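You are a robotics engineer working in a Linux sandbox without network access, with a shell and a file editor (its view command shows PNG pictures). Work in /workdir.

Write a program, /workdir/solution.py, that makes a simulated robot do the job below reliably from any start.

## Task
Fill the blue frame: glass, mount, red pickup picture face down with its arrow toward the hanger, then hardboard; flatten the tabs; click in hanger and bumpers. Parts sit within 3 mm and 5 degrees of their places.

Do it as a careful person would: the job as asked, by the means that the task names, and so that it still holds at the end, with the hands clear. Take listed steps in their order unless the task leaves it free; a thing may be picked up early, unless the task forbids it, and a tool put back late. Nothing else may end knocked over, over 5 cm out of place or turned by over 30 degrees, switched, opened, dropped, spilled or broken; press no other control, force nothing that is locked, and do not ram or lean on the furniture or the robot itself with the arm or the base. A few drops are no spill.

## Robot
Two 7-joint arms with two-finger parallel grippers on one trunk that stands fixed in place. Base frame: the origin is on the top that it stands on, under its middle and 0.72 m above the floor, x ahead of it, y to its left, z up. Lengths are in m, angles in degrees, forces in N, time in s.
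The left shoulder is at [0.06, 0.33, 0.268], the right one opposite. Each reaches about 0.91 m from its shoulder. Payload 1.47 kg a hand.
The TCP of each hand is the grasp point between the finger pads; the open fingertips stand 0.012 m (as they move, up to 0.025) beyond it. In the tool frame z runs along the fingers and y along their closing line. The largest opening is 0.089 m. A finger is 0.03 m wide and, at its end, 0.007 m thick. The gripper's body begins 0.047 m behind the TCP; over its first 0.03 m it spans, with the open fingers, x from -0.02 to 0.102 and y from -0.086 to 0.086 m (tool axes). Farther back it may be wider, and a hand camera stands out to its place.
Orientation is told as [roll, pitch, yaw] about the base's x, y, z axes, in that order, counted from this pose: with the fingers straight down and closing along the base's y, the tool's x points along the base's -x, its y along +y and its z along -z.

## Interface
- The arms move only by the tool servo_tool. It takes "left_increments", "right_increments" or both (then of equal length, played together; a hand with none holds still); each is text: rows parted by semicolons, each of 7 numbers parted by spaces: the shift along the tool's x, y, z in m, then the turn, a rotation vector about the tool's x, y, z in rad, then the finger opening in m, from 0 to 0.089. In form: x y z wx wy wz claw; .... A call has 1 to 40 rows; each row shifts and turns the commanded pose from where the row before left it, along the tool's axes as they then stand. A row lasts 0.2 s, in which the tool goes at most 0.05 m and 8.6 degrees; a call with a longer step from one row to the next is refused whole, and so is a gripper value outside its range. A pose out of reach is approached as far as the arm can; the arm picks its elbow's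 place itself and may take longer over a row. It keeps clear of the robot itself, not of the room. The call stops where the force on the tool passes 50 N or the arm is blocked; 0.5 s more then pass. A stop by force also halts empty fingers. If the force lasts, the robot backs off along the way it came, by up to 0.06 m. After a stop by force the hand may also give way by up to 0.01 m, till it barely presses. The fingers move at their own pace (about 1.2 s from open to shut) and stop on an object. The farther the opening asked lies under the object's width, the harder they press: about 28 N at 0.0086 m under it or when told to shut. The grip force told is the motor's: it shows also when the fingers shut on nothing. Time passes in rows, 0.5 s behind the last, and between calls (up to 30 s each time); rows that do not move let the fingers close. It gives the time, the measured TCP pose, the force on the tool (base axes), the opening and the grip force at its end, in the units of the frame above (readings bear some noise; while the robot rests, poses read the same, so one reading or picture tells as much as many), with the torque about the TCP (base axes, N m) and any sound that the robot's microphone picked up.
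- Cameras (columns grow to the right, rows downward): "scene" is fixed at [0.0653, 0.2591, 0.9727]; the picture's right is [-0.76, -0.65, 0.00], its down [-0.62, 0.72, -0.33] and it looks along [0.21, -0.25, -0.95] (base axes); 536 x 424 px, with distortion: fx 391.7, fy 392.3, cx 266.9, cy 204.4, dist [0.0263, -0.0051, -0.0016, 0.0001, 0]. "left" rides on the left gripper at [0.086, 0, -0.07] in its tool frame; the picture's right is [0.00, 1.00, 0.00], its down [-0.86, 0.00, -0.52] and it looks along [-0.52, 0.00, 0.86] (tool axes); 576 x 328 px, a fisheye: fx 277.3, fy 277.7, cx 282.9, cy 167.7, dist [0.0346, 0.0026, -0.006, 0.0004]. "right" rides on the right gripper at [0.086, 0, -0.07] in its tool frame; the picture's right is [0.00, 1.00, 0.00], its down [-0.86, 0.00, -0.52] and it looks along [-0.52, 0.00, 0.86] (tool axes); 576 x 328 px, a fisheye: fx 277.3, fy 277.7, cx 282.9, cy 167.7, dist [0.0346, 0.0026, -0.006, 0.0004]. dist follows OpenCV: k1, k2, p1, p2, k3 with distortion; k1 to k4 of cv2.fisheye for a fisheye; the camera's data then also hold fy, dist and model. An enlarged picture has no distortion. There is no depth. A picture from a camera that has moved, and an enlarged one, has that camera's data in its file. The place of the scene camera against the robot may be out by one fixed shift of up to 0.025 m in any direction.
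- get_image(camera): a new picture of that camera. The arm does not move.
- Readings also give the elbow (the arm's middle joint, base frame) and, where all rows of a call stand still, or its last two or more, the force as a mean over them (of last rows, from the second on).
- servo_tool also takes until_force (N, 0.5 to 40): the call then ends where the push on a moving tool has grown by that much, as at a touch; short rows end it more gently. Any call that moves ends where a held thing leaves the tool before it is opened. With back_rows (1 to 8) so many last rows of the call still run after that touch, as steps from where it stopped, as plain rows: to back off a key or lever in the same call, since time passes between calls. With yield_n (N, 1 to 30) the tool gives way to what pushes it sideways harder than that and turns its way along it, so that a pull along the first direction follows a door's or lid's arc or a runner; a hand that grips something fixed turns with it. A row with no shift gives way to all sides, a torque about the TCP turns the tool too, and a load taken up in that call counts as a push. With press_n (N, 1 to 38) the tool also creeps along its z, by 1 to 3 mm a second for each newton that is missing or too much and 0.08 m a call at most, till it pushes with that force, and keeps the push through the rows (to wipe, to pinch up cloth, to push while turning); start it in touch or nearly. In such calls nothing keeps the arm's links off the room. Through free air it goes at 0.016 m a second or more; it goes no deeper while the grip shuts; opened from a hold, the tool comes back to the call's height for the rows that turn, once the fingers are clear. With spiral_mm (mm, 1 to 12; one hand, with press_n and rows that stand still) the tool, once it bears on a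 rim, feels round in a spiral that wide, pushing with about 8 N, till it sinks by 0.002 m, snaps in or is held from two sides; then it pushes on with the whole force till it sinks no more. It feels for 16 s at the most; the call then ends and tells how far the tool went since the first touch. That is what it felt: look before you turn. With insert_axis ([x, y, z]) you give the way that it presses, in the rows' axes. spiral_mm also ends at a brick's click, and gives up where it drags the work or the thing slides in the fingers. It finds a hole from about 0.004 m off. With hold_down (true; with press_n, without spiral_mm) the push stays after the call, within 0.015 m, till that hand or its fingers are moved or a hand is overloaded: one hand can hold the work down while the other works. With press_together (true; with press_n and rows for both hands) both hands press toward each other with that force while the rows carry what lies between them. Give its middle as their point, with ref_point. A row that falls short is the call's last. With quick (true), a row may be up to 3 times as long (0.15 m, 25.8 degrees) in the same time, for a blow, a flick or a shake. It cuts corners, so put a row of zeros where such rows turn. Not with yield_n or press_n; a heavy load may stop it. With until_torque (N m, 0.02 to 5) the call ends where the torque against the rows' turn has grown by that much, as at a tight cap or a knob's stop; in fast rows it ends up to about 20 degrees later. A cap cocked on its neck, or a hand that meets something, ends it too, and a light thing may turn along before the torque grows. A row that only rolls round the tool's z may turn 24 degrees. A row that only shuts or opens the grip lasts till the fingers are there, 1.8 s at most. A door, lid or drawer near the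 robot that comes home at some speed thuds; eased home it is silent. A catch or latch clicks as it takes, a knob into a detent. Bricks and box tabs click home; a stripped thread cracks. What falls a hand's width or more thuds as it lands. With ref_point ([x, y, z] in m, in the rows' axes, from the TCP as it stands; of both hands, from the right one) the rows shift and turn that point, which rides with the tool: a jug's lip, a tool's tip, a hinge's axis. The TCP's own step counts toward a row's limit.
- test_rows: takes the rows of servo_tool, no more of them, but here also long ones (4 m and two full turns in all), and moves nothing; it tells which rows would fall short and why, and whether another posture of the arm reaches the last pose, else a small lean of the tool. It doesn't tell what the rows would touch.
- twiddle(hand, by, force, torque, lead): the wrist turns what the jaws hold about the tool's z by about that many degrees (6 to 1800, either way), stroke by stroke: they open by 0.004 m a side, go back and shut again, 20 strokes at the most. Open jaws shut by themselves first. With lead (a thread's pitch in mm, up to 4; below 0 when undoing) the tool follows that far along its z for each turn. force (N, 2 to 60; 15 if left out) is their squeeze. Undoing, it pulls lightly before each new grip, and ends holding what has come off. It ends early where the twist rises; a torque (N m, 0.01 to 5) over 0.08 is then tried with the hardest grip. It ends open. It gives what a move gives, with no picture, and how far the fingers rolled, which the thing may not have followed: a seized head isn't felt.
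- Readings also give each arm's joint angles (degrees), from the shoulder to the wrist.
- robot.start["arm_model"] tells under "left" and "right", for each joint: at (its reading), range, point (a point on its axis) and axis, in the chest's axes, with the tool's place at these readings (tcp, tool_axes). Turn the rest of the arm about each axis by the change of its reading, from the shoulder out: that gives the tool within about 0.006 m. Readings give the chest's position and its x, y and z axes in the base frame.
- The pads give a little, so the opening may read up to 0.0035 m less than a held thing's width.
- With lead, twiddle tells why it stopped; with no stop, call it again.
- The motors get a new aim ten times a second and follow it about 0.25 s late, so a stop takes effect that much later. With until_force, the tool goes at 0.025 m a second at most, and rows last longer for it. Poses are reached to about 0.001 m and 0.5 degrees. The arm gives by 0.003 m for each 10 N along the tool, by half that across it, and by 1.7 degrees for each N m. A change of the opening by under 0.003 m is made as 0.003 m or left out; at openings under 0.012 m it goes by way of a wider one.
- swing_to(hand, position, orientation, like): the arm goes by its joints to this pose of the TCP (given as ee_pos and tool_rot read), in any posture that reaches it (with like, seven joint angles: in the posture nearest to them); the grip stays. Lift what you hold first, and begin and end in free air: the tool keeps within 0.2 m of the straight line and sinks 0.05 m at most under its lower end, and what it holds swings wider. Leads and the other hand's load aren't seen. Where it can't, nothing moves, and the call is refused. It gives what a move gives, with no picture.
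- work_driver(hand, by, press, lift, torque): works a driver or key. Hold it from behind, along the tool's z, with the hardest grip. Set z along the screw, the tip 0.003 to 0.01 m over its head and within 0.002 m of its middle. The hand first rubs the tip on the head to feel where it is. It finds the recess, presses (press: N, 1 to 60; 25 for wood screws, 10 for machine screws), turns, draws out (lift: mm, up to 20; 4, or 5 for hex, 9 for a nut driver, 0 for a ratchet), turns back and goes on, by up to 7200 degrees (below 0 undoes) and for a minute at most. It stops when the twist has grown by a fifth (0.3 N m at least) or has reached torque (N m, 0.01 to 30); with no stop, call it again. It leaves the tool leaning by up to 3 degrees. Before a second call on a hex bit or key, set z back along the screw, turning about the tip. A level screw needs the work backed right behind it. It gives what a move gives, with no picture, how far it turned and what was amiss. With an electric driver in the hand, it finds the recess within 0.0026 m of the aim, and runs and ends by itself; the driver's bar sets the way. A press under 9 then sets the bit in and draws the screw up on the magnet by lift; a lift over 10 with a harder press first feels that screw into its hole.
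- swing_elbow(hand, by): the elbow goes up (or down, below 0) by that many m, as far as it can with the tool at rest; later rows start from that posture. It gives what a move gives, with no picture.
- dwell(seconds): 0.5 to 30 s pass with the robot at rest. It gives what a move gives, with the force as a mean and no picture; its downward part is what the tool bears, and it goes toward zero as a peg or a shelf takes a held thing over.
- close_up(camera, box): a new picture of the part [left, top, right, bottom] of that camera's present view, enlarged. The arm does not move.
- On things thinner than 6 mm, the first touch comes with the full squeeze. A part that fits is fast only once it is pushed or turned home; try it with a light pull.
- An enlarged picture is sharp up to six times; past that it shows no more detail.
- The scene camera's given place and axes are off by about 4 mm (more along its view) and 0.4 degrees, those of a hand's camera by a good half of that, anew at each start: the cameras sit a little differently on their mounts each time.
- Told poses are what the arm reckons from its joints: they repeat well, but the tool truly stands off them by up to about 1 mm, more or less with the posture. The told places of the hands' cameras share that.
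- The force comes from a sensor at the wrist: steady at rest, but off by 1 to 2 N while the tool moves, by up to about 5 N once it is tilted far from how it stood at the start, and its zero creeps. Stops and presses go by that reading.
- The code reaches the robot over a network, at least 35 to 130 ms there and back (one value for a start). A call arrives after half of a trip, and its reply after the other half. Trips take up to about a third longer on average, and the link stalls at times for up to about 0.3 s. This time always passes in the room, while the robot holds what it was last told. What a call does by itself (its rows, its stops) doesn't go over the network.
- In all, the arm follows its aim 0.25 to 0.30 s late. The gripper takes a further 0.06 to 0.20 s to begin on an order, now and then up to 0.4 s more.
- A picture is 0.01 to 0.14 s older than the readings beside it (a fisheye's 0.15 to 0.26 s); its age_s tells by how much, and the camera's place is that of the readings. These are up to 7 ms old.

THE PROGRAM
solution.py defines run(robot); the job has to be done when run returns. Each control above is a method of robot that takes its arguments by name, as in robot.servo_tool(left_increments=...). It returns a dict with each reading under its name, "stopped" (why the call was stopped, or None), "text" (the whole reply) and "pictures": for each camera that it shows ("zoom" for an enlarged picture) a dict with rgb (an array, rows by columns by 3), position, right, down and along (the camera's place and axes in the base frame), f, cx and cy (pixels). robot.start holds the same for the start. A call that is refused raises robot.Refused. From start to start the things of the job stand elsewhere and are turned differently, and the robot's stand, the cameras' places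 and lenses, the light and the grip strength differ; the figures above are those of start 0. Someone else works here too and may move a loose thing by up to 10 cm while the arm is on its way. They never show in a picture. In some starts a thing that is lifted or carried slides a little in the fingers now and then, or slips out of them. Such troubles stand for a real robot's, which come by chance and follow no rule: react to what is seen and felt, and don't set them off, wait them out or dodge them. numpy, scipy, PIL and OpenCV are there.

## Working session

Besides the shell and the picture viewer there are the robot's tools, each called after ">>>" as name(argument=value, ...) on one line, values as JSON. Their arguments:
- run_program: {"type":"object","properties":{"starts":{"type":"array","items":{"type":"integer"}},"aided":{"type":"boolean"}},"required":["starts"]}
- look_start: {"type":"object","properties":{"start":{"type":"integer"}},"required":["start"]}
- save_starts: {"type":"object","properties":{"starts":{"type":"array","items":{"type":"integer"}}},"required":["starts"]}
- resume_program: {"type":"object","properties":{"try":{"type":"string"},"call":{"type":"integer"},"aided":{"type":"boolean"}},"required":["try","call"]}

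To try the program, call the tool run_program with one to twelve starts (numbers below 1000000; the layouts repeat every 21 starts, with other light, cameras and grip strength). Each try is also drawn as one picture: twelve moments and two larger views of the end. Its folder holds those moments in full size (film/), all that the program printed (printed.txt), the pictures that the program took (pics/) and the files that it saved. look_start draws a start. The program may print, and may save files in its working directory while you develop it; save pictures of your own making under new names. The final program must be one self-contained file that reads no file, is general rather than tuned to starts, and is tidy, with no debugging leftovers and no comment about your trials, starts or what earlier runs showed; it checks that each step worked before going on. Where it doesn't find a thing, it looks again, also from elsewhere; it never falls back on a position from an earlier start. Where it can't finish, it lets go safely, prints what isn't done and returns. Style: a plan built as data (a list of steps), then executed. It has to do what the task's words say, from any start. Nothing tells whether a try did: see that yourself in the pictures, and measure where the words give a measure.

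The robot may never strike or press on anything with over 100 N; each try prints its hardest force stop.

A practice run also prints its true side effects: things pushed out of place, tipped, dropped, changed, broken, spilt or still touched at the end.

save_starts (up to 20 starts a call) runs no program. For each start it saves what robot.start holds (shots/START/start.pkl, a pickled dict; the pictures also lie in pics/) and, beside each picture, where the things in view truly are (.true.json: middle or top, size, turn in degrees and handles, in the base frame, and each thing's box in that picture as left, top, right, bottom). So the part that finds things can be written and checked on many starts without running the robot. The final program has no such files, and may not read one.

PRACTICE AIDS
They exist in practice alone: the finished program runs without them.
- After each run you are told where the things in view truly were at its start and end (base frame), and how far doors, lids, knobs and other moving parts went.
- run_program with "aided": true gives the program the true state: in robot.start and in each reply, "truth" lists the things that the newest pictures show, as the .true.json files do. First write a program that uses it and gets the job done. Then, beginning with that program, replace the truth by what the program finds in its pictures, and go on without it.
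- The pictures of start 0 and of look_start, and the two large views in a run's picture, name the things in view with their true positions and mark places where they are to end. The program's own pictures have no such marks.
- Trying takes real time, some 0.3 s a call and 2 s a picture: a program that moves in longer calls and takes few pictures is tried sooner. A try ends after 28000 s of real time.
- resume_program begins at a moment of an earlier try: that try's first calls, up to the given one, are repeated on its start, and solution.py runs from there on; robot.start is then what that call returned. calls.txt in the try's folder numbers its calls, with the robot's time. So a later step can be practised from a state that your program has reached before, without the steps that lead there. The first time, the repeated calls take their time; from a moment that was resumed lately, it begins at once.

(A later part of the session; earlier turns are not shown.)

```bash
cd /workdir; cat w/parts.py
```

```text
# Where fingers close on a part: the hand's yaws, the point between the fingertips and the part's width there.
Pinch = collections.namedtuple("Pinch", "yaws point width")
ANY_YAW = range(0, 360, 15)
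# By kind and roll: the pinch that leads on to the seat, and the one that serves only to carry the part into the open.
PINCHES = {("bumper", 0): [Pinch(ANY_YAW, (0, 0, 0.0015), 0.014)],
           ("bumper", 90): [Pinch((-90,), (0, -0.004, -0.0165), 0.0046), Pinch((90, -90), (0, -0.004, 0.0045), 0.014)],
           ("bumper", 180): [Pinch(ANY_YAW, (0, 0, 0.001), 0.0046)],
           ("hanger", 0): [Pinch((0, 180), (0, 0, 0.0015), 0.012), Pinch((90, -90), (0, 0, 0.0015), 0.044)],
           ("hanger", 90): [Pinch((-90,), (0, -0.003, 0.0045), 0.044), Pinch((90,), (0, -0.003, 0.0045), 0.044),
                            *(Pinch((0, 180), (x, -0.003, 0.0015), 0.015) for x in (0.016, -0.016))],
           ("hanger", 180): [Pinch((90, -90), (0, 0, 0.006), 0.044), Pinch((0, 180), (0, 0, 0.006), 0.012)]}
# The hand's pitch, and where along the fingers' width the part then sits.
LEANS = [(0, 0), (0, 0.009), (0, -0.009)] + [(-side * pitch, side * offset) for pitch in (15, 22, 30)
                                             for offset in (0.01, 0.004) for side in (1, -1)]
MEETINGS = [(0.33, 0, 0.13), (0.38, 0, 0.2), (0.42, 0, 0.28)]
# Each seat's kind of part, its place in the frame, the number of its holes and a way along the wood.
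SEATS = {"hanger": ("hanger", HOLES[4:].mean(0), (4, 5), X),
         **{f"bumper {k + 1}": ("bumper", HOLES[k], (k,), -X * np.sign(HOLES[k, 0])) for k in range(4)}}
# Offsets at which the pegs are tried, along and across the camera's line of sight.
PEG_SEARCH = np.array([(0, 0, 0), (-1.7, 0, 0), (1.7, 0, 0), (0, 1.5, 0), (0, -1.5, 0), (-3.4, 0, 0), (3.4, 0, 0)]) / 1000


def grips(pinch, roll, leans=LEANS):
    """Tool poses, in a part's frame, at which the fingers close on it."""
    rest = turn(X, -roll)
    for pitch, offset in leans if pinch.point[2] > 0 else leans[:1]:
        corner = (0.015 - abs(offset)) * abs(math.sin(math.radians(pitch)))
        for yaw in pinch.yaws:
            yield placed(rest @ downward(yaw, pitch), [offset, 0, fingertip(pinch.width)], pinch.point + rest[:, 2] * max(0, corner - 0.002))


def opening_for(width):
    return width + (0.014 if width > 0.01 else 0.0075)


def drawn_back(tool, distance):
    return tool @ pose(-Z * distance)


def by_the_head(arm):
    return arm.held[2, 2] < -0.7 and arm.width < 0.02


class Parts(Tabs):
    """Clicks the hanger and the bumpers into the frame."""

    def list_parts(self):
        """Notes where the loose parts may lie."""
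        views, self.views = self.views or self.survey(self.arms), []
        fixtures = [box for name, box in self.things.items() if name.startswith("slot")] + ROBOT_BODY
        taken = [(self.frame @ pose(SEATS[name][1]), np.array([0.022 * (name == "hanger"), 0, 0])) for name in self.seated]
        self.things = {name: box for name, box in self.things.items() if not name.startswith("loose")}
        self.spots = {}
        for kind in PARTS:
            def likelihood(spot):
                ball, on_frame = np.array([[*spot[0], 0.012]]), np.all(np.abs(apply(inverse(self.frame), spot[0])[:2]) < FRAME_HALF)
                possible = box_gap(ball, fixtures + taken) > 0 and ball_gap(ball, self.bases) > -0.008 and on_frame == (spot[0][2] > 0.01)
                return possible * spot[1] * 0.5 ** sum(np.linalg.norm(spot[0] - place) < 0.02 for place in self.barren)
            spots = sorted(spot_parts(kind, views) + spot_parts(kind, views, self.frame, (0.14, 0.14)), key=likelihood, reverse=True)
            missing = sum(seat[0] == kind for name, seat in SEATS.items() if name not in self.seated)
            self.spots[kind] = [place for place, _ in filter(likelihood, spots[:missing])]
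            log('SPOTS', kind, [(np.round(s[0] * 1000).astype(int).tolist(), round(float(likelihood(s)), 2)) for s in spots[:missing + 2]])  #DEV
            for k, place in enumerate(self.spots[kind]):
                self.things[f"loose {kind} {k}"] = (pose(place), np.array([0.005, 0.005, 0.015]))

    def examine(self, kind, spot):
        """Looks at a spot from three sides; gives the roll and pose of the part there, or None."""
        def from_sides(arm):
            arm.grip(OPEN)
            views, first = [], azimuth(spot - arm.shoulder) + 180
            for pitch in (0, -15, 0):
                def novelty(yaw):
                    return min([110] + [abs(wrap(yaw - azimuth(view.camera[:3, 2]))) for view in views]) - 0.1 * abs(wrap(yaw - first))
                angles = [(yaw, pitch + steeper) for yaw in sorted(ANY_YAW, key=novelty, reverse=True) for steeper in (0, 15, -15, -30)]
                views.append(arm.look(spot + Z * 0.008, 0.04, 0.19, angles))
            return views
        return find_part(kind, self.with_either_arm(spot, from_sides), spot)

    def take(self, arm, kind, roll, part, width, options, blockers=()):
        """Closes a hand on a part that lies on the bench or in the other hand."""
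        opening = opening_for(width)
        own = [name for name, (at, _) in self.things.items() if name.startswith("loose") and np.hypot(*(at - part)[:2, 3]) < 0.018]
        spare = own + ["frame"] * bool(part[2, 3] > FRAME_HEIGHT)
        leeway = (0.003, 0.003, 0, 0, 0, 0 if kind == "bumper" and roll != 90 else 3)
        arm.grip(opening)
        for _ in range(4):
            grip = arm.approach(options, lambda grip: [drawn_back(part @ grip, back) for back in (0.045, 0)],
                                arm.clear_of(opening, spare, margin=0.002))
            view, hands = arm.zoom(part[:3, 3], 0.04), [*blockers, (fingers(opening), arm.tool)]
            before = part  #DEV
            part = fit(PARTS[kind], [view], part, leeway, rest_axes(part, roll), hands)[0]
            log('HOVER', arm.side, kind, round(1000 * evidence(PARTS[kind], [view], part, hands)), six(inverse(before) @ part))  #DEV
            require(evidence(PARTS[kind], [view], part, hands) > 0.5 * LEAST_EVIDENCE[kind], f"the {kind} is no longer there")
            arm.move(drawn_back(part @ grip, 0.022))
            arm.feel(part @ grip)
            log('DOWN', six(inverse(part @ grip) @ arm.tool))  #DEV
            if (inverse(arm.tool) @ part @ grip)[2, 3] < 0.0032:
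                break
            arm.move(drawn_back(part @ grip, 0.045))
            options = [other for other in options if gap(other, grip)[0] > 0.005 or abs(other[:3, 1] @ grip[:3, 1]) < 0.8]
        else:
            raise NoWay(f"something is in the fingers' way at the {kind}")
        arm.grip(0.0)
        log('WIDTH', arm.width * 1000)  #DEV
        if not 0.7 * width < arm.width < width + 0.002:
            arm.grip(opening)
            raise Trouble(f"the fingers did not close on the {kind}")
        arm.holds, arm.held = kind, inverse(arm.tool) @ part
        arm.held[1, 3] = inverse(grip)[1, 3]
        for name in own:
            del self.things[name]
        return arm

    def check_part(self, arm):
        """Measures how the part sits in the fingers; gives the camera's line of sight to it."""
        part = arm.tool @ arm.held
        view, hand = arm.zoom(part[:3, 3], 0.03), [(fingers(arm.width), arm.tool)]
        axes = pose(apply(part, [0, 0, 0.004]), arm.tool[:3, :3])
        seen, share = fit(PARTS[arm.holds], [view], part, (0.003, 0, 0, 0, 1.5, 0), axes, hand)
        log('HELD', arm.holds, round(share, 2), round(1000 * evidence(PARTS[arm.holds], [view], seen, hand)), six(inverse(axes) @ seen @ inverse(part) @ axes))  #DEV
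        require(share > 0.3, f"the {arm.holds} does not show in the fingers")
        arm.held = inverse(arm.tool) @ seen
        return unit(seen[:3, 3] - view.eye)

    def pick_part(self, kind):
        """Lifts a loose part; gives the arm, and whether its pinch leads on to the seat."""
        if self.spots is None or not self.spots[kind]:
            self.list_parts()
        spots, self.spots = self.spots, None
        require(spots[kind], f"no {kind} is in sight")
        spot = spots[kind].pop(0)
        found = self.examine(kind, spot)
        if found is None:
            self.barren.append(spot)
            raise Trouble(f"no {kind} is where one seemed to be")
        roll, part = found
        for number, pinch in enumerate(PINCHES[kind, roll]):
            with contextlib.suppress(NoWay):
                arm = self.with_either_arm(spot, lambda arm: self.take(arm, kind, roll, part, pinch.width, list(grips(pinch, roll))))
                arm.move(drawn_back(arm.aim, 0.045), step=0.012)
                self.spots = spots
                return arm, number == 0
        raise Trouble(f"the {kind} is out of the fingers' reach")

    def set_down(self, arm):
        """Lays the held part on the hardboard, where either hand can take it from any side."""
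        kind, opening = arm.holds, opening_for(arm.width)
        roll = min((0, 90, 180, 270), key=lambda roll: rest_axes(arm.held, roll)[2, 2])

        def plan(yaw):
            return [placed(turn(Z, yaw) @ turn(X, roll), [0, 0, 0.0015], self.frame[:3, 3] + Z * lift) @ inverse(arm.held)
                    for lift in (0.05, 0.02, -0.002)]
        arm.other.park()
        over, low, deep = plan(arm.approach(ANY_YAW, plan, arm.clear_of(opening, spare=["frame"], load=False)))
        arm.move(low)
        arm.feel(deep, force=2)
        arm.grip(opening)
        arm.holds = None
        arm.move(over, step=0.012)
        if self.spots is not None:
            self.spots[kind].insert(0, self.frame[:3, 3])

    def meeting(self, giver):
        """The giver's pose from which the other hand gets its part by the head, and that hand's grips; or None."""
        taker, pinch = giver.other, PINCHES[giver.holds, 0][0]
        for place, lean in itertools.product(MEETINGS, (45, 60, 30, 88, 75)):
            tool = placed(downward(-90 * giver.sign, -lean), giver.held[:3, 3], place)
            part = tool @ giver.held
            joints = giver.posture_for([tool, drawn_back(tool, 0.06)], giver.clear_of(giver.width))
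            if part[2, 2] > -0.1 and joints is not None:
                clear = taker.clear_of(opening_for(pinch.width), other=(joints, giver.width), margin=0.008)
                options = [grip for grip in grips(pinch, 0, LEANS[:1])
                           if taker.posture_for([drawn_back(part @ grip, back) for back in (0.045, 0)], clear) is not None]
                if options:
                    return tool, options
        return None

    def hand_over(self, giver):
        """Passes a part to the other hand, which takes it by the head; tells whether there was a way."""
        taker, kind = giver.other, giver.holds
        taker.park()
        meeting = self.meeting(giver)
        if meeting is None:
            return False
        giver.approach(meeting[:1], lambda at: [at, drawn_back(at, 0.06)], giver.clear_of(giver.width))
        self.check_part(giver)
        self.take(taker, kind, 0, giver.tool @ giver.held, PINCHES[kind, 0][0].width, meeting[1], [(fingers(giver.width), giver.tool)])
        giver.grip(giver.width + 0.014)
        giver.holds = None
        giver.move(drawn_back(giver.aim, 0.06), step=0.015)
        giver.park()
        return True

    def fetch_part(self, kind):
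        """Gets a part into a hand, held by its head with the pegs ahead; gives that arm."""
        for _ in range(3):
            arm, leads_on = self.pick_part(kind)
            if by_the_head(arm):
                return arm
            if leads_on and self.hand_over(arm):
                return arm.other
            self.set_down(arm)
        raise Trouble(f"the {kind} cannot be taken by its head")

    def seat(self, name, yaw):
        return self.frame @ pose(SEATS[name][1], turn(Z, yaw))

    def inserting(self, arm, name, yaw):
        """Tool poses: to see the hole from, over the wood beside it, over the hole, home, and drawn back."""
        home = self.seat(name, yaw) @ inverse(arm.held)
        over = shifted(home, Z * (PEG + 0.004))
        peek = shifted(home, Z * 0.03 - 0.012 * heading(azimuth(home[:3, 0])))
        return [peek, shifted(over, self.frame[:3, :3] @ SEATS[name][3] * 0.008), over, home, drawn_back(home, 0.04)]

    def find_seat(self, arm, name):
        """Shifts the frame's pose so that the seat's nearest hole lies where the hand's camera sees it."""
        eye = apply(inverse(self.frame) @ arm.tool, CAMERA_MOUNT[:3, 3])
        number = min(SEATS[name][2], key=lambda number: np.linalg.norm(HOLES[number] - eye))
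        hole = apply(self.frame, HOLES[number])
        view = arm.zoom(hole, 0.03)
        pixel = find_hole(view, self.frame, number)
        require(pixel is not None, f"the hole for the {name} does not show")
        log('HOLE', (view.on_plane(pixel, hole) - hole) * 1000)  #DEV
        self.set_frame(shifted(self.frame, view.on_plane(pixel, hole) - hole))

    def insert(self, arm, name):
        """Lets the held part's pegs down into their holes, and leaves it there."""
        kind, opening = arm.holds, opening_for(arm.width)
        self.see_frame(arm)
        self.check_part(arm)
        yaws = sorted(PINCHES[kind, 0][0].yaws, key=lambda yaw: gap(arm.aim, self.inserting(arm, name, yaw)[0])[1])
        yaw = arm.approach(yaws, lambda yaw: self.inserting(arm, name, yaw), arm.clear_of(opening, spare=["frame"], load=False))
        self.find_seat(arm, name)
        sight = self.check_part(arm)
        _, beside, over, _, _ = self.inserting(arm, name, yaw)
        arm.move(shifted(beside, Z * 0.006))
        require(arm.feel(shifted(beside, -Z * 0.012), force=2), f"the {kind} does not come down on the frame")
        level = arm.tool[2, 3]
        error = level - (over[2, 3] - 0.004)
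        arm.held = inverse(arm.tool) @ shifted(arm.tool @ arm.held, -error * sight / sight[2])
        arm.move(shifted(arm.aim, Z * 0.004))
        _, _, over, home, away = self.inserting(arm, name, yaw)
        log('LEVEL', round(error * 1000, 1))  #DEV
        for slip in PEG_SEARCH:
            arm.settle(shifted(over, turn(Z, azimuth(sight)) @ slip), apply(arm.held, [0, 0, -PEG]))
            miss = (apply(arm.tool @ arm.held, [0, 0, -PEG]) - self.seat(name, yaw)[:3, 3]) @ turn(Z, azimuth(sight)) * 1000  #DEV
            arm.feel(at_height(arm.aim, home[2, 3]))
            first = level - arm.tool[2, 3]  #DEV
            if level - arm.tool[2, 3] < 0.004:
                arm.press(10)
            entered = level - arm.tool[2, 3] > 0.0035
            log('PEG', miss[:2], round(first * 1000, 1), round((level - arm.tool[2, 3]) * 1000, 1), 'sight', round(math.degrees(math.acos(-sight[2]))))  #DEV
            if entered:
                break
            arm.back_off(Z * 0.009)
        else:
            raise Trouble(f"the {kind} does not go into its seat")
        arm.grip(opening)
        arm.holds = None
        arm.back_off(away[:3, 3] - home[:3, 3])

    def press_home(self, arm, name):
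        """Presses on a part that stands in its seat till it clicks."""
        def plan(yaw):
            return [placed(downward(yaw), TIP, apply(self.seat(name, 0), Z * (PART_TOP + lift))) for lift in (0.025, 0.008, -0.004)]
        kind, clicks = SEATS[name][0], self.clicks
        yaws = sorted(azimuth(self.frame[:3, 0]) + np.array(PINCHES[kind, 0][0].yaws), key=lambda yaw: gap(arm.aim, plan(yaw)[0])[1])
        arm.grip(0.0)
        over, low, deep = plan(arm.approach(yaws, plan, arm.clear_of(0.0, spare=["frame"])))
        arm.move(low)
        require(arm.feel(deep), f"the {name} is not in its seat")
        log('TOP', round((arm.tool[2, 3] - deep[2, 3] - 0.004) * 1000, 1))  #DEV
        for force in (30, 44):
            arm.bear_down(force)
            log('PRESS', force, arm.force, self.clicks - clicks)  #DEV
            if self.clicks > clicks:
                break
        arm.back_off(over[:3, 3] - arm.aim[:3, 3])
        require(self.clicks > clicks, f"the {name} does not click")

    def click_in(self, name):
        kind = SEATS[name][0]
        arm = next((arm for arm in self.arms if arm.holds == kind), None) or self.fetch_part(kind)
        self.insert(arm, name)
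        self.press_home(arm, name)
        self.seated.add(name)
```

```bash
cd /workdir; cat w/job.py w/final.py
```

```text
# --------------------------------------------------------------------------- the job
TIP = np.array([0, 0, fingertip(0)])
SHEET_GRIP, SHEET_OPENING = 0.02, 0.028
SHEET_SEARCH = np.array([(0, 0), (1.2, 0.5), (-1.2, 0.5), (0, 2), (2.5, 1), (-2.5, 1)]) / 1000
# Views as (yaw, pitch, sidestep), for the left hand; the right one takes them mirrored.
CALIBRATION_VIEWS = [(90, 20, 0.22), (180, 20, -0.22), (270, 20, 0.22), (180, -10, 0.15), (110, 0, -0.22)]
SURVEY_VIEWS = [(90, 10), (180, 10), (270, 20), (135, -5)]
HOLDING_FORCE = 28
# The way of a fingertip's leading corner, as (inward, up) from a tab's hinge, and the hand's (yaw, pitch, roll) for it.
TAB_TRACK = [(-0.011, 0.035), (-0.011, 0.01), (0.003, 0.01), (0.009, 0.008), (0.017, 0.007), (0.017, 0.011), (0.017, -0.006), (0.017, 0.035)]
FOLDS = [(yaw, pitch, roll) for pitch in (0, 15, -15) for roll in (0, 15, -15) for yaw in (0, 180)]


def around(yaw, pitch, widths=(0, 20, -20, 40, -40)):
    """Camera angles, from the wished ones outward."""
    return [(yaw + wider, pitch + steeper) for steeper in (0, 10, -10) for wider in widths]


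def require(condition, complaint):
    if not condition:
        raise Trouble(complaint)


class Bench(Cell):
    """Knows where the frame and the other things are."""

    def __init__(self, robot):
        super().__init__(robot)
        self.frame = None
        self.views = []
        self.racked, self.arrow_side = {}, 1
        self.folded, self.seated = set(), set()
        self.spots, self.barren = None, []
        self.things["unexplored"] = (BENCH, np.array([0.3, 0.6, RACK_TOP + 0.006]))

    def set_frame(self, frame):
        self.frame = frame
        self.things["frame"] = (frame @ pose([0, 0, -0.01]), np.r_[FRAME_HALF, 0.01])

    def survey(self, arms):
        """Pictures of the bench from above."""
        return [arm.look(np.array([0.27, arm.sign * 0.27, 0]), 0.25, 0.42, around(arm.sign * yaw, pitch))
                for arm in arms for yaw, pitch in SURVEY_VIEWS]

    def find_frame(self):
        for arm in self.arms:
            arm.grip(OPEN)
            arm.park()
        rough = spot_frame([View(self.robot.get_image(camera="scene")["pictures"]["scene"])])
        if rough is None:
            rough = spot_frame(self.survey(self.arms))
        require(rough is not None, "the blue frame is not in sight")
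        self.set_frame(rough)

    def see_frame(self, arm):
        """Looks at the frame, and around if it is not where it was."""
        for yaw in (180, 130, 230):
            view = arm.look(self.frame[:3, 3], 0.17, 0.3, around(yaw, 20))
            frame = fit_frame(view, self.frame)
            if frame is not None:
                self.set_frame(frame)
                return view
            rough = spot_frame([arm.wide()], self.frame, (0.25, 0.25))
            if rough is not None:
                self.set_frame(rough if rough[:3, 1] @ self.frame[:3, 1] > 0 else rough @ pose(rotation=turn(Z, 180)))
        raise Trouble("the frame is not to be seen")

    def calibrate(self, side):
        """Finds how a hand's camera sits, and which side of the frame takes the hanger, from the frame's holes."""
        arm = getattr(self, side)
        arm.other.park()
        self.see_frame(arm)
        frame, views = self.frame, []
        for yaw, pitch, aside in CALIBRATION_VIEWS:
            view = arm.look(frame[:3, 3], 0.17, 0.3, around(arm.sign * yaw, pitch), arm.sign * aside)
            views.append((view, fit(FRAME, [view], frame, (0.006, 0.006, 0.002, 0, 0, 2))[0]))
        ways = [([(view, find_holes(view, at @ way)) for view, at in views], frame @ way)
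                for way in (pose(), pose(rotation=turn(Z, 180)))]
        sightings, frame = max(ways, key=lambda way: sum(len(holes) for _, holes in way[0]))
        sightings = [(view, holes) for view, holes in sightings if len(holes) >= 4]
        require(sum(len(holes) > 4 for _, holes in sightings) >= 4, "too few of the frame's holes show")
        frame, arm.correction, sound = calibrate(sightings, frame)
        log('CAL', side, six(frame), six(arm.correction), sound, [len(h) for _, h in sightings])  #DEV
        require(sound, "the views of the frame do not agree")
        self.set_frame(frame)
        for view, _ in views:
            view.camera = view.told @ arm.correction
        self.views += [view for view, _ in views] + self.survey([arm])

    def find_sheets(self):
        """Finds the sheets in their rack and tells them apart; their y is turned to the picture's front."""
        views = self.views = self.views or self.survey(self.arms)
        sheets = spot_sheets(views)
        require(sheets is not None, "the sheets are not in sight")
        sheets = [fit(SHEET, views, at, (0.004, 0.002, 0.001, 0, 0, 1.5), at)[0] for at in sheets]
        colours = [edge_colour(views, at) for at in sheets]
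        glass = int(np.argmax([green / red for red, green, _ in colours]))
        hardboard, *papers = sorted(set(range(4)) - {glass}, key=lambda k: colours[k].sum())
        middle = (sheets[papers[0]][:3, 3] + sheets[papers[1]][:3, 3]) / 2 - Z * 0.045
        arm, matches = self.nearest_first(middle)[0], []
        arm.other.park()
        for way in (pose(), pose(rotation=turn(Z, 180))):
            view = arm.look(middle, 0.125, 0.33, around(azimuth((sheets[0] @ way)[:3, 1]), 7))
            matches += [(match, k, side, way) for k in papers for match, side in zip(arrow_match(view, sheets[k]), (1, -1))]
        match, picture, self.arrow_side, way = max(matches, key=lambda m: m[0])
        log('SHEETS', np.round(colours), [round(float(m[0]), 2) for m in matches], [six(s) for s in sheets])  #DEV
        require(match > 0.5, "the arrow on the picture does not show")
        numbers = {"glass": glass, "mount": sum(papers) - picture, "picture": picture, "hardboard": hardboard}
        self.racked = {name: sheets[k] @ way for name, k in numbers.items()}
        for name, at in self.racked.items():
            self.things[name] = (at @ pose([0, 0, -SHEET_WIDTH / 2]), np.array([SHEET_LENGTH, 0.004, SHEET_WIDTH]) / 2)
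            self.things["slot for " + name] = (at_height(at, 0), np.array([0.065, 0.022, 0.028]))
        self.things.pop("unexplored", None)


class Sheets(Bench):
    """Lays the sheets into the frame."""

    def bed(self, name):
        """The height of a sheet's bed over the frame's upper side."""
        return sum(itertools.takewhile(lambda t: t != THICKNESS[name], THICKNESS.values())) - RECESS_DEPTH

    def layings(self, name):
        """Ways (side, lean, last lean) to tip a sheet into the frame; side 1 brings its upper edge to the hanger."""
        sides = [self.arrow_side] if name == "picture" else [self.arrow_side, -self.arrow_side]
        return [(side, *leans) for leans in ((30, 30), (25, 20), (20, 10), (15, 0)) for side in sides]

    def laying(self, name, held, way):
        """Tool poses: over the recess, with the sheet standing in it, and then letting it sink on one finger."""
        (side, lean, last_lean), up = way, self.frame[:3, 2]
        ahead = side * self.frame[:3, 1]
        foot = apply(self.frame, [0, -side * (RECESS_HALF[1] - 0.0025 - THICKNESS[name] / 2), self.bed(name)])
        tipping = np.cross(up, ahead)
        standing = placed(turn(tipping, lean) @ basis(ahead, up), [0, 0, -SHEET_WIDTH], foot) @ inverse(held)
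        path = [shifted(standing, up * 0.045 + ahead * 0.006), shifted(standing, up * 0.016), standing]
        finger = np.array([0, math.copysign(SHEET_OPENING / 2, standing[:3, 1] @ ahead), fingertip(SHEET_OPENING)])
        beside = tipping * ((standing[:3, 3] - foot) @ tipping)
        last_tilt = 90 - math.degrees(math.asin((0.012 - self.bed(name)) / SHEET_WIDTH))
        for share in np.linspace(0, 1, 14):
            tilt = lean + 8 + share * (last_tilt - lean - 8)
            edge = foot + SHEET_WIDTH * turn(tipping, tilt) @ up + beside
            path.append(placed(turn(tipping, share * (last_lean - lean)) @ standing[:3, :3],
                               finger - Z * (0.017 - 0.011 * share), edge))
        return path + [shifted(path[-1], ahead * 0.012), shifted(path[-1], ahead * 0.012 + up * 0.05)]

    def fetch_sheet(self, name):
        require(name in self.racked, f"the {name} has been lost")
        sheet = self.racked[name]
        arm = self.nearest_first(sheet[:3, 3])[0]
        arm.other.park()
        out = sheet[:3, 0] * np.sign((self.frame[:3, 3] - sheet[:3, 3]) @ sheet[:3, 0])
        grips = [placed(downward(azimuth(way)), TIP, sheet[:3, 3] - Z * SHEET_GRIP + out * offset)
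                 for offset in (0, 0.012, 0.024) for way in (-out, out)]
        free = arm.clear_of(SHEET_OPENING, spare=["frame", name])
        options = (grip for way in self.layings(name) for grip in grips
                   if arm.posture_for(self.laying(name, inverse(grip) @ sheet, way), free) is not None)
        arm.grip(0.022)
        grip = arm.approach(options, lambda at: [shifted(at, Z * 0.05), at, shifted(at, Z * 0.05), shifted(at, Z * 0.05 + out * 0.19)],
                            arm.clear_of(0.022, spare=[name]))
        view = arm.zoom(sheet[:3, 3], 0.1)
        edge, share = fit(SHEET, [view], sheet, (0, 0.002, 0, 0, 0, 0), sheet, [(fingers(0.022), arm.tool)])
        log('RACKED', name, share, six(inverse(sheet) @ edge))  #DEV
        require(share > 0.25, f"the {name} is not in its slot")
        require(not arm.feel(grip, force=4, step=0.004), f"the fingers met something at the {name}")
        arm.grip(0.0)
        require(abs(arm.width - THICKNESS[name]) < 0.0009, f"the fingers did not close on the {name}")
        arm.holds, arm.held = name, inverse(arm.tool) @ sheet
        del self.things[name], self.racked[name]
        arm.move(shifted(grip, Z * 0.05), step=0.012)
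        arm.move(shifted(arm.aim, out * 0.19))
        return arm

    def check_sheet(self, arm, side):
        """Measures with the other hand's camera how the sheet lies in the fingers, and where the frame is."""
        sheet = arm.tool @ arm.held
        angles = around(azimuth(side * self.frame[:3, 1]), -5, (0, 15, -15, 30, -30, 45, -45, 60, -60))
        angles += around(azimuth(-side * self.frame[:3, 1]), -35, (0, 20, -20, 40, -40, 60, -60))
        view = arm.other.look(apply(sheet, [0, 0, -0.12]), 0.16, 0.33, angles)
        hand = [(fingers(arm.width), arm.tool)]
        sheet, share = fit(SHEET, [view], sheet, (0.004, 0, 0.004, 0, 3, 0), pose(apply(arm.tool, TIP), sheet[:3, :3]), hand)
        frame = fit_frame(view, self.frame, hand + [(SHEET, sheet)])
        log('INHAND', arm.holds, round(share, 2), six(inverse(arm.tool @ arm.held) @ sheet), frame is not None and six(inverse(self.frame) @ frame))  #DEV
        require(share > 0.3, f"the {arm.holds} does not show in the fingers")
        arm.held = inverse(arm.tool) @ sheet
        require(frame is not None, "the frame has been moved")
        self.set_frame(frame)

    def lay_sheet(self, name):
        arm = next((arm for arm in self.arms if arm.holds == name), None) or self.fetch_sheet(name)
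        way = arm.approach(self.layings(name), lambda way: self.laying(name, arm.held, way),
                           arm.clear_of(SHEET_OPENING, spare=["frame"], load=False))
        self.check_sheet(arm, way[0])
        over, low, standing, *sinking, aside, away = path = self.laying(name, arm.held, way)
        if not arm.can_follow(arm.joints, path, arm.clear_of(SHEET_OPENING, spare=["frame"], load=False)):
            arm.other.park()
        arm.move(over)
        for slip in SHEET_SEARCH:
            shift = self.frame[:3, :3] @ [slip[0], slip[1] * way[0], 0]
            arm.settle(shifted(low, shift), apply(arm.held, [0, 0, -SHEET_WIDTH]))
            touched = arm.feel(shifted(arm.aim, standing[:3, 3] - low[:3, 3] - Z * 0.005), force=2)
            height = arm.tool[2, 3] - standing[2, 3]
            log('STAND', name, way, touched, height * 1000)  #DEV
            if touched and height < -0.6 * self.bed(name):
                break
        else:
            arm.move(over)
            raise Trouble(f"the {name} does not come to stand in the recess")
        arm.grip(SHEET_OPENING)
        arm.holds = None
        arm.move(*sinking, step=0.015)
        arm.move(aside, step=0.002)
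        arm.move(away)
        rise = self.rise(arm, name, way[0])
        log('RISE', name, round(rise * 1000, 1))  #DEV
        require(abs(rise) < 0.0018, f"the {name} does not lie flat in the recess")

    def rise(self, arm, name, side):
        """Feels how far a sheet's last edge stands above where it should lie."""
        def plan(yaw):
            spots = [placed(downward(yaw), TIP, apply(self.frame, [0, side * y, z])) for y, z in ((0.079, 0), (0.051, 0))]
            return [shifted(at, Z * lift) for at in spots for lift in (0.03, -0.008, 0.03)]
        arm.grip(0.0)
        yaw = arm.approach(azimuth(self.frame[:3, 0]) + np.array([0, 180]), plan, arm.clear_of(0.0, spare=["frame"]))
        heights = []
        for over, low in (plan(yaw)[:2], plan(yaw)[3:5]):
            arm.move(over, shifted(low, Z * 0.02))
            arm.feel(shifted(low, -Z * 0.005), force=2.5)
            heights.append(apply(inverse(self.frame), apply(arm.tool, TIP))[2])
            arm.move(over)
        return heights[1] - heights[0] - self.bed(name) - THICKNESS[name]


class Tabs(Sheets):
    """Folds the tabs down with one hand while the other holds the frame."""

    def folding(self, number, way):
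        """Tool poses that take a fingertip's corner round a tab's hinge and then down on the tab."""
        tab = self.frame @ TABS[number]
        rotation = tab[:3, :3] @ downward(*way)
        corner = TIP + [-np.sign(round(rotation[2, 0], 2)) * 0.009, math.copysign(0.0065, rotation[:, 1] @ tab[:3, 1]), 0]
        return [placed(rotation, corner, apply(tab, [0, y, z])) for y, z in TAB_TRACK]

    def holding(self, way):
        """Tool poses that put the shut fingers on the hardboard, leaning outward."""
        bearing, lean, yaw = way
        spot = apply(self.frame, np.clip(0.06 * heading(bearing) @ self.frame[:3, :3], [-0.055, -0.03, 0], [0.055, 0.03, 0]))
        at = placed(turn(heading(bearing + 90), lean) @ downward(bearing + yaw), TIP, spot)
        return [shifted(at, Z * lift) for lift in (0.05, 0.012, -0.008)]

    def hold_frame(self, holder, numbers):
        """Presses on the hardboard so that the other hand has room at these tabs."""
        def leaves_room(way):
            joints = holder.posture_for(self.holding(way)[::-1], holder.clear_of(0.0, spare=["frame"]))
            if joints is None:
                return False
            clear = holder.other.clear_of(0.0, spare=["frame"], other=(joints, 0.0), margin=0.008)
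            return all(any(holder.other.posture_for(self.folding(number, fold), clear) is not None for fold in FOLDS)
                       for number in numbers)
        ways = [(holder.sign * 90 + swing, lean, yaw) for lean in (20, 30) for swing in (0, 25, -25, 50, -50) for yaw in (90, -90)]
        holder.grip(0.0)
        _, low, deep = self.holding(holder.approach(filter(leaves_room, ways), self.holding, holder.clear_of(0.0, spare=["frame"])))
        holder.move(low)
        require(holder.feel(deep), "the hardboard is not under the fingers")
        holder.press(HOLDING_FORCE, hold_down=True)

    def fold_tab(self, arm, number):
        way = arm.approach(FOLDS, lambda way: self.folding(number, way), arm.clear_of(0.0, spare=["frame"]))
        _, start, *track, flat, away = self.folding(number, way)
        arm.move(start, step=0.012)
        arm.play(arm.steps(track, 0.003))
        for force in (20, 38):
            require(arm.feel(flat), "a tab is not under the fingers")
            arm.bear_down(force)
            arm.back_off(track[-1][:3, 3] - arm.aim[:3, 3])
            arm.feel(flat, force=2.5)
            height = arm.tool[2, 3] - flat[2, 3] + TAB_TRACK[-2][1]
            log('TAB', number, way, force, round(height * 1000, 1), arm.other.force)  #DEV
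            arm.move(track[-1])
            if height < 0.002:
                self.folded.add(number)
                break
        arm.move(away)

    def check_tabs(self):
        """Keeps as folded only those tabs that show on the hardboard."""
        arm = self.right
        arm.other.park()
        arm.grip(OPEN)
        view = self.see_frame(arm)
        log('TABS', [round(float(tab_contrast(view, self.frame @ tab)), 2) for tab in TABS])  #DEV
        self.folded = {number for number in self.folded if tab_contrast(view, self.frame @ TABS[number]) > 0.4}

    def flatten_tabs(self):
        order = sorted(range(len(TABS)), key=lambda number: (self.frame @ TABS[number])[1, 3])
        for arm, numbers in ((self.left, order[3:]), (self.right, order[:3])):
            self.check_tabs()
            numbers = [number for number in numbers if number not in self.folded]
            if numbers:
                arm.park()
                arm.grip(0.0)
                self.hold_frame(arm.other, numbers)
                for number in numbers:
                    self.fold_tab(arm, number)
                arm.other.back_off(Z * 0.06)
        self.check_tabs()
        self.robot.say('tab', 'frame')  #DEV
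        require(len(self.folded) == len(TABS), "not all tabs lie flat")


class Job(Parts):
    """Works through a plan, and gets over troubles where it can."""

    def recover(self):
        """Notes what the hands still hold, and draws them back from where they are."""
        for arm in self.arms:
            if arm.holds and arm.width < 0.0006:
                log('LOST', arm.holds)  #DEV
                arm.holds, self.spots = None, None
            if gap(arm.aim, arm.rest)[0] > 0.01:
                with contextlib.suppress(Trouble):
                    arm.back_off(-0.04 * arm.aim[:3, 2])
        for arm in self.arms:
            if arm.holds in PARTS and not by_the_head(arm):
                self.set_down(arm)

    def clear_hands(self):
        for arm in self.arms:
            arm.park()
            arm.grip(OPEN)

    def attempt(self, step, *things):
        """Carries out one step; gives what was wrong in the end, or None."""
        complaint = None
        for _ in range(ATTEMPTS):
            try:
                if complaint:
                    self.recover()
                step(self, *things)
                return None
            except (Trouble, self.robot.Refused) as trouble:
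                complaint = str(trouble)
                log('TROUBLE', complaint, 'call', self.robot.n, [f.name for f in traceback.extract_tb(trouble.__traceback__)][1:])  #DEV
        return complaint


ATTEMPTS = 4
PLAN = [("find the frame", Job.find_frame),
        ("measure the right camera", Job.calibrate, "right"),
        ("measure the left camera", Job.calibrate, "left"),
        ("find the sheets", Job.find_sheets),
        ("find the hanger and the bumpers", Job.list_parts),
        *((f"lay in the {name}", Job.lay_sheet, name) for name in THICKNESS),
        ("flatten the tabs", Job.flatten_tabs),
        *((f"click in the {name}", Job.click_in, name) for name in SEATS),
        ("take the hands away", Job.clear_hands)]
```

```bash
cd /workdir; cat w/see.py
```

```text
# --------------------------------------------------------------------------- shapes and their edges
class Shape:
    """Upright convex prisms, each (outline, low, high), with points along their edges."""

    def __init__(self, spacing, *prisms):
        self.solids, rows = [], []
        for outline, low, high in prisms:
            following = np.roll(outline, -1, axis=0)
            sides = [unit([b[1] - a[1], a[0] - b[0], 0]) for a, b in zip(outline, following)]
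            self.solids.append((np.array([*sides, Z, -Z]), np.r_[np.sum(np.array(sides)[:, :2] * outline, 1), high, -low]))
            for k, (a, b) in enumerate(zip(outline, following)):
                for start, end, neighbour, sharp in (((*a, high), (*b, high), Z, True), ((*a, low), (*b, low), -Z, True),
                                                     ((*a, low), (*a, high), sides[k - 1], len(outline) == 4)):
                    run = np.subtract(end, start)
                    count = math.ceil(np.linalg.norm(run) / spacing)
                    rows += [[*(start + run * (i + 0.5) / count), *(run / count), *sides[k], *neighbour, sharp]
                             for i in range(count)]
        self.points, self.runs, self.face, self.neighbour, self.sharp = np.hsplit(np.array(rows), [3, 6, 9, 12])

    def hides(self, points, eye):
        hidden = np.zeros(len(points), bool)
        for normals, offsets in self.solids:
            slope = (eye - points) @ normals.T + 1e-12
            cross = (offsets - 5e-5 - points @ normals.T) / slope
            hidden |= np.where(slope < 0, cross, 0).max(1) < np.where(slope > 0, cross, 1).min(1)
        return hidden

    def edges(self, at, view, blockers=()):
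        """The edge points that show in a view, and the piece of edge that each stands for."""
        eye = apply(inverse(at), view.eye)
        one, two = (np.sum(normals * (eye - self.points), 1) > 0 for normals in (self.face, self.neighbour))
        shown = (one ^ two) | (one & two & (self.sharp[:, 0] > 0))
        shown[shown] = ~self.hides(self.points[shown], eye)
        points, runs = apply(at, self.points[shown]), self.runs[shown] @ at[:3, :3].T
        keep = view.inside(view.project(points), 4)
        for shape, place in blockers:
            keep &= ~shape.hides(apply(inverse(place), points), apply(inverse(place), view.eye))
        return points[keep], runs[keep]


def slab(length, width, low, high, middle=(0, 0)):
    return np.array([[-1, -1], [1, -1], [1, 1], [-1, 1]]) * [length / 2, width / 2] + middle, low, high


def rod(radius, low, high, x=0.0, sides=32):
    return np.array([heading(360 * k / sides)[:2] * radius + [x, 0] for k in range(sides)]), low, high


def edge_profiles(view, pixels, along, reach):
    """How clearly an edge (0 to 1) runs along `along`, at half pixels up to `reach` across it."""
    across = along[:, ::-1] * [1, -1]
    grid = pixels[:, None] + across[:, None] * np.arange(-reach, reach + 0.1, 0.5)[:, None]
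    colours = np.mean([view.sample(grid + along[:, None] * side) for side in (-2, -1, 0, 1, 2)], axis=0)
    change = np.linalg.norm(gaussian_filter1d(np.log(colours + 20), 1.6, axis=1, order=1), axis=2)
    return change / (maximum_filter1d(change, 9, axis=1) + 0.012)


def fit(shape, views, start, leeway, axes=None, blockers=()):
    """Moves a shape till its edges lie on edges in the views; gives its pose and the share that does.

    `leeway` holds the likely shifts (m) and turns (degrees) about the given axes."""
    axes = pose(start[:3, 3]) if axes is None else axes
    twists = np.diag(np.r_[leeway[:3], np.radians(leeway[3:])])[np.array(leeway) > 0]
    size, chance = len(twists), np.random.default_rng(0)

    def moved(amounts):
        return axes @ nudge(amounts @ twists) @ inverse(axes) @ start
    amounts, share = np.zeros(size), 0.0
    for spread in (1.0, 0.3, 0.08):
        at, seen = moved(amounts), []
        for view in views:
            points, runs = shape.edges(at, view, blockers)
            if len(points) < 4:
                continue
            pixels = view.project(points)
            along = view.project(points + runs / 2) - view.project(points - runs / 2)
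            length = np.linalg.norm(along, axis=1) + 1e-9
            along /= length[:, None]
            shifts = [view.project(apply(moved(amounts + 0.01 * one) @ inverse(at), points)) - pixels for one in np.eye(size)]
            seen.append((view, pixels, along, length / view.scale(at[:3, 3]), 100 * np.sum(shifts * (along[:, ::-1] * [1, -1]), 2)))
        if not seen:
            return start, 0.0
        slopes, weights = np.hstack([s[4] for s in seen]), np.hstack([s[3] for s in seen])
        reach = int(min(120, 6 + 2.5 * spread * np.linalg.norm(slopes, axis=0).max()))
        table = np.vstack([edge_profiles(*s[:3], reach) for s in seen])
        middle, scatter = np.zeros(size), np.eye(size) * spread
        for _ in range(12):
            blur = np.median(np.linalg.norm(scatter @ slopes, axis=0)) * 0.35
            soft = maximum_filter1d(table, 1 + 2 * int(blur), axis=1)
            tries = middle + chance.standard_normal((150 * size, size)) @ scatter
            columns = np.clip(np.rint(2 * (tries @ slopes + reach)).astype(int), 0, table.shape[1] - 1)
            shares = soft[np.arange(len(table)), columns] @ weights / weights.sum()
            order = np.argsort(0.004 * np.sum((amounts + tries) ** 2, 1) - shares)[:15 * size]
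            middle, share = tries[order].mean(0), shares[order[0]]
            scatter = np.linalg.cholesky(np.atleast_2d(np.cov(tries[order].T)) * 1.3 + 1e-8 * np.eye(size)).T
        amounts = amounts + middle
    return moved(amounts), share


def flattened(view, plane, half, pitch):
    """The view laid onto the x-y plane of a pose (rows along y), and which of it is in the picture."""
    x, y = np.meshgrid(*(np.arange(-round(h / pitch), round(h / pitch) + 1) * pitch for h in half))
    points = apply(plane, np.dstack([x, y, 0 * x]))
    pixels = view.project(points)
    ahead = apply(inverse(view.camera), points)
    return view.sample(pixels), view.inside(pixels) & (ahead[..., 2] > 0.3 * np.linalg.norm(ahead, axis=2)), points


def blueness(colours):
    return (colours[..., 2] - colours[..., 0]) / (colours[..., 2] + colours[..., 0] + 25)


# --------------------------------------------------------------------------- the frame
# The frame's pose has its origin in the middle of its upper side and its y toward the hanger.
FRAME_HALF = np.array([0.113, 0.088])
RECESS_HALF = np.array([0.0915, 0.0665])
RECESS_DEPTH = 0.0095
FRAME_HEIGHT = 0.02
HOLES = np.array([[0.101, 0.076, 0], [-0.101, 0.076, 0], [-0.101, -0.076, 0], [0.101, -0.076, 0],
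                  [0.016, 0.077, 0], [-0.016, 0.077, 0]])
HOLE_RADII = [0.00245] * 4 + [0.00205] * 2
FRAME = Shape(0.006, slab(*2 * FRAME_HALF - 0.001, -0.017, -0.0003), slab(*2 * RECESS_HALF + 0.001, 0, 0))
# A tab's pose has its origin on the hinge and its y toward the recess.
TABS = [pose([x, y, -0.001], turn(Z, yaw)) for x, y, yaw in (
    (0.05, 0.0665, 180), (-0.05, 0.0665, 180), (-0.0915, 0, -90), (-0.05, -0.0665, 0), (0.05, -0.0665, 0), (0.0915, 0, 90))]
BENCH = pose([0.27, 0, 0])


def spot_frame(views, around=BENCH, half=(0.35, 0.6)):
    """The frame's rough pose, either way round, from the ring of blue that it makes; or None."""
    votes, count = 0, 0
    for view in views:
        colours, seen, points = flattened(view, pose([*around[:2, 3], FRAME_HEIGHT]), half, 0.002)
        votes, count = votes + seen * (blueness(colours) > 0.19), count + seen
    blue = (votes / np.maximum(count, 1)).astype(np.float32)
    grid = np.dstack(np.meshgrid(*[np.arange(-80, 81) * 0.002] * 2))
    best = (0.3, None)
    for yaw in range(0, 180, 2):
        outside = (np.abs(grid @ turn(Z, yaw)[:2, :2]) - FRAME_HALF).max(2)
        ring, beside = (outside < 0) & (outside > -0.026), (np.abs(outside + 0.013) < 0.035) & (np.abs(outside + 0.013) > 0.017)
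        match = cv2.filter2D(blue, -1, ring / ring.sum() - beside / beside.sum(), borderType=cv2.BORDER_CONSTANT)
        if match.max() > best[0]:
            best = match.max(), pose(points.reshape(-1, 3)[match.argmax()], turn(Z, yaw))
    return best[1]


def disc(inner, outer):
    """A kernel that covers a ring with these radii in pixels."""
    steps = np.arange(-math.ceil(outer), math.ceil(outer) + 1)
    radius = np.hypot(*np.meshgrid(steps, steps))
    return ((radius >= inner) & (radius <= outer)).astype(np.uint8)


def averaged(image, kernel):
    return cv2.filter2D(image, -1, kernel / kernel.sum())


def find_hole(view, frame, number):
    """The pixel in the middle of one of the frame's holes, or None."""
    pitch = 0.00025
    colours, seen, points = flattened(view, frame @ pose(HOLES[number]), (0.009, 0.009), pitch)
    radius, shade = HOLE_RADII[number] / pitch, cv2.GaussianBlur(colours[..., 2], (0, 0), 2)
    ring = disc(radius + 7, radius + 10)
    wood = cv2.erode((seen & (blueness(cv2.GaussianBlur(colours, (0, 0), 2)) > 0.12)) * shade, ring, borderValue=0)
    contrast = 1 - averaged(shade, disc(0, 0.7 * radius)) / (wood + 1e-3)
    if contrast.max() < 0.2:
        return None
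    row, column = np.unravel_index(contrast.argmax(), contrast.shape)
    near = np.hypot(*(np.indices(shade.shape) - np.array([row, column])[:, None, None])) < radius + 7
    rim, dark = averaged(shade, ring)[row, column], shade[near].min()
    weight = np.clip(((rim - shade) / (rim - dark) - 0.3) / 0.4, 0, 1) * near
    if not 0.5 < weight.sum() / (math.pi * radius ** 2) < 1.7:
        return None
    return view.project(np.tensordot(weight, points, 2) / weight.sum())


def find_holes(view, frame):
    """The pixels of the open holes by their numbers."""
    found = {number: find_hole(view, frame, number) for number in range(len(HOLES))}
    return {number: pixel for number, pixel in found.items() if pixel is not None}


def fit_frame(view, guess, blockers=()):
    """The frame's pose near a guess, from its edges and open holes; or None."""
    frame, share = fit(FRAME, [view], guess, (0.006, 0.006, 0, 0, 0, 2), blockers=blockers)
    if share < 0.42:
        return None
    holes = find_holes(view, frame)
    if len(holes) >= 3:
        seen = apply(inverse(frame), view.on_plane(list(holes.values()), frame[:3, 3], frame[:3, 2]))
        known = HOLES[list(holes)]
        yaw = np.angle(np.vdot((known - known.mean(0)) @ [1, 1j, 0], (seen - seen.mean(0)) @ [1, 1j, 0]), deg=True)
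        change = placed(turn(Z, yaw), known.mean(0), seen.mean(0))
        if np.abs(apply(change, known) - seen).max() < 0.001:
            return frame @ change
    return frame


def tab_contrast(view, tab):
    """How much the place where a flat tab ends differs from the hardboard on both sides of it."""
    shade = np.log(flattened(view, tab @ pose([0, 0.008, 0]), (0.012, 0.002), 0.0005)[0] + 20).mean(0)
    return min(np.linalg.norm(shade[21:28].mean(0) - side.mean(0)) for side in (shade[:8], shade[-8:]))


def calibrate(sightings, frame):
    """From (view, holes) pairs: the frame's pose, the correction of the camera's mount and whether all fits."""
    doubt = np.r_[[0.02, 0.02, 0.0005, 0.01, 0.01, 0.2], [0.003] * 3, [0.005] * 3, np.tile([0.0004] * 3 + [0.0007] * 3, len(sightings))]
    frame = at_height(frame, FRAME_HEIGHT)

    def misfit(x):
        at, errors = frame @ nudge(x[:6]), []
        for (view, holes), sag in zip(sightings, x[12:].reshape(-1, 6)):
            pixels = view.project(apply(at, HOLES[list(holes)]), view.told @ nudge(x[6:12] + sag))
            errors.append((pixels - list(holes.values())) / view.scale(frame[:3, 3]))
        return np.vstack(errors).ravel()
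    best = least_squares(lambda x: np.r_[misfit(x) / 0.0001, x / doubt], 0 * doubt, x_scale=doubt).x
    return frame @ nudge(best[:6]), nudge(best[6:12]), np.abs(best / doubt)[6:].max() < 4 and np.abs(misfit(best)).max() < 0.001


# --------------------------------------------------------------------------- the sheets
# A sheet's pose has its origin in the middle of its upper edge, its x along that edge and its z up.
SHEET_LENGTH, SHEET_WIDTH = 0.18, 0.13
RACK_TOP = 0.134
THICKNESS = {"glass": 0.002, "mount": 0.0016, "picture": 0.0012, "hardboard": 0.003}
ARROW = np.array([[0, 45], [17, 15], [5.5, 15], [5.5, -28], [-5.5, -28], [-5.5, 15], [-17, 15]]) / 1000
SHEET = Shape(0.005, slab(SHEET_LENGTH, 0.002, -SHEET_WIDTH, 0))


def spot_sheets(views):
    """Rough poses of the four upright sheets, from the upper edges on which the views agree; or None."""
    fields, count = [], 0
    for view in views:
        colours, seen, points = flattened(view, shifted(BENCH, Z * RACK_TOP), (0.3, 0.55), 0.001)
        down, across = np.gradient(np.log(cv2.GaussianBlur(colours, (0, 0), 0.8) + 20), axis=(0, 1))
        field = cv2.GaussianBlur(np.dstack([np.sum(down ** 2 - across ** 2, 2), -2 * np.sum(down * across, 2)]), (0, 0), 1.5)
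        field = field / (np.linalg.norm(field, axis=2, keepdims=True) + 0.001)
        fields.append(np.where(seen[..., None], field, np.nan)[::2, ::2])
        count = count + seen[::2, ::2]
    points, grid = points[::2, ::2], np.dstack(np.meshgrid(*[np.arange(-46, 47) * 0.002] * 2))
    best = (0.25, None)
    for yaw in range(0, 180, 2):
        agreed = np.where(count > 1, np.fmin.reduce(np.array(fields) @ heading(2 * yaw)[:2]), 0).clip(0).astype(np.float32)
        line = averaged(agreed, np.clip(1 - np.abs(grid @ heading(yaw + 90)[:2]) / 0.002, 0, 1)
                        * (np.abs(grid @ heading(yaw)[:2]) < SHEET_LENGTH / 2))
        found = []
        for _ in THICKNESS:
            found.append((line.max(), pose(points.reshape(-1, 3)[line.argmax()], turn(Z, yaw))))
            line[np.abs((points - found[-1][1][:3, 3]) @ heading(yaw + 90)) < 0.015] = 0
            line[np.linalg.norm(points - found[0][1][:3, 3], axis=2) > 0.16] = 0
        if np.mean([score for score, _ in found]) > best[0]:
            best = np.mean([score for score, _ in found]), [at for _, at in found]
    return best[1]


def edge_colour(views, sheet):
    """The colour of a sheet's upper edge."""
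    edge = apply(sheet, np.outer(np.linspace(-0.08, 0.08, 40), X))
    return np.median(np.vstack([view.sample(view.project(edge)[None])[0][view.inside(view.project(edge))] for view in views]), 0)


def arrow_match(view, sheet):
    """How well the face of a sheet shows an arrow toward its upper edge, and toward its lower edge."""
    pitch = 0.001
    colours = flattened(view, sheet @ pose([0, 0, -SHEET_WIDTH / 2], basis(Z, Y)), (0.036, 0.054), pitch)[0]
    shade = np.log(colours.sum(2) + 20)
    shade -= np.median(shade, axis=1, keepdims=True)
    arrow = cv2.fillPoly(np.zeros((97, 61), np.float32), [np.rint(ARROW / pitch + [30, 48]).astype(np.int32)], -1.0)
    return [cv2.matchTemplate(shade, way, cv2.TM_CCOEFF_NORMED).max() for way in (arrow, arrow[::-1].copy())]


# --------------------------------------------------------------------------- hanger and bumpers
# Their poses have the origin where they bear on the frame, z away from the pegs and x along the hanger.
PART_TOP, PEG = 0.009, 0.006
PARTS = {"bumper": Shape(0.0012, rod(0.0069, 0, 0.0085), rod(0.0023, -PEG, 0, sides=12)),
         "hanger": Shape(0.0015, slab(0.044, 0.012, 0.006, PART_TOP), slab(0.012, 0.012, 0, 0.006, (0.016, 0)),
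                         slab(0.012, 0.012, 0, 0.006, (-0.016, 0)), rod(0.0018, -PEG, 0, 0.016, 12), rod(0.0018, -PEG, 0, -0.016, 12))}
LEAST_EVIDENCE = {"bumper": 0.02, "hanger": 0.06}


def part_colour(kind, colours):
    """A measure in which white plastic or brass stands out from the bench."""
    red, green, blue = np.moveaxis(colours + 8, -1, 0)
    if kind == "bumper":
        return np.log(np.minimum(red, blue) + 20) - 0.7 * np.abs(np.log(red / blue))
    return np.log(np.minimum(red, 1.35 * green) / blue).clip(0.55)


def spot_parts(kind, views, around=BENCH, half=(0.3, 0.55)):
    """Places on a level top where such a part may lie, with their scores, the likeliest first."""
    maps = []
    for view in views:
        colours, seen, points = flattened(view, pose(around[:3, 3] + Z * 0.009), half, 0.001)
        measure = cv2.GaussianBlur(part_colour(kind, colours), (0, 0), 1.0)
        size = 6 if kind == "bumper" else 16
        raised = cv2.morphologyEx(measure, cv2.MORPH_TOPHAT, disc(0, 13))
        blob = cv2.GaussianBlur(raised, (0, 0), 0.6 * size) - averaged(raised, disc(2 * size, 2 * size + 4))
        maps.append(np.where(cv2.erode(seen.astype(np.uint8), disc(0, size)) > 0, blob, np.inf))
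    maps = np.sort(maps, axis=0)
    count = np.isfinite(maps).sum(0)
    score = np.where(count >= min(2, len(views)), np.take_along_axis(maps, (count // 3)[None], 0)[0], 0)
    peaks = (score == cv2.dilate(score, disc(0, 2 * size))) & (score > 0.01)
    order = np.argsort(-score[peaks])
    return list(zip(points[peaks][order] - Z * 0.009, score[peaks][order]))


def evidence(shape, views, at, blockers=()):
    """The length of the shape's edges (m a view) that the views bear out, less that which they belie."""
    total = 0.0
    for view in views:
        points, runs = shape.edges(at, view, blockers)
        if len(points):
            along = view.project(points + runs / 2) - view.project(points - runs / 2)
            length = np.linalg.norm(along, axis=1) + 1e-9
            clarity = edge_profiles(view, view.project(points), along / length[:, None], 8)[:, 13:20].max(1)
            total += (clarity - 0.35) @ length / view.scale(at[:3, 3])
    return total / len(views)


def rest_axes(part, roll):
    """Axes in a part's middle whose z points away from what the part rests on."""
    return part @ pose([0, 0, 0.004], turn(X, -roll))


def find_part(kind, views, near):
    """How a part rests near a place: its roll (0 on its pegs, 90 on its side, 180 on its back) and pose; or None."""
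    spots = spot_parts(kind, views, pose(near), (0.035, 0.035))
    if not spots:
        return None
    spot = min(spots, key=lambda spot: np.linalg.norm(spot[0][:2] - near[:2]) / spot[1] ** 2)[0]
    ends, sides, half = ([0], range(0, 360, 45), 0.007) if kind == "bumper" else (range(0, 180, 20), range(0, 360, 20), 0.006)
    found = []
    for roll, height, yaws in ((0, PEG, ends), (180, PART_TOP, ends), (90, half, sides)):
        for yaw in yaws:
            start = at_height(placed(turn(Z, yaw) @ turn(X, roll), [0, 0, 0.004], spot), near[2] + height + 0.002)
            at = fit(PARTS[kind], views, start, (0.005, 0.005, 0.003, 0, 0, yaws[-1] / len(yaws) / 2))[0]
            found.append((evidence(PARTS[kind], views, at), roll, at))
    support, roll, at = max(found, key=lambda f: f[0])
    log('FOUND', kind, roll, at[:3, 3] * 1000, round(azimuth(at[:3, 0])), {r: round(1000 * max(f[0] for f in found if f[1] == r)) for r in (0, 90, 180)})  #DEV
    return (roll, at) if support > LEAST_EVIDENCE[kind] else None
```

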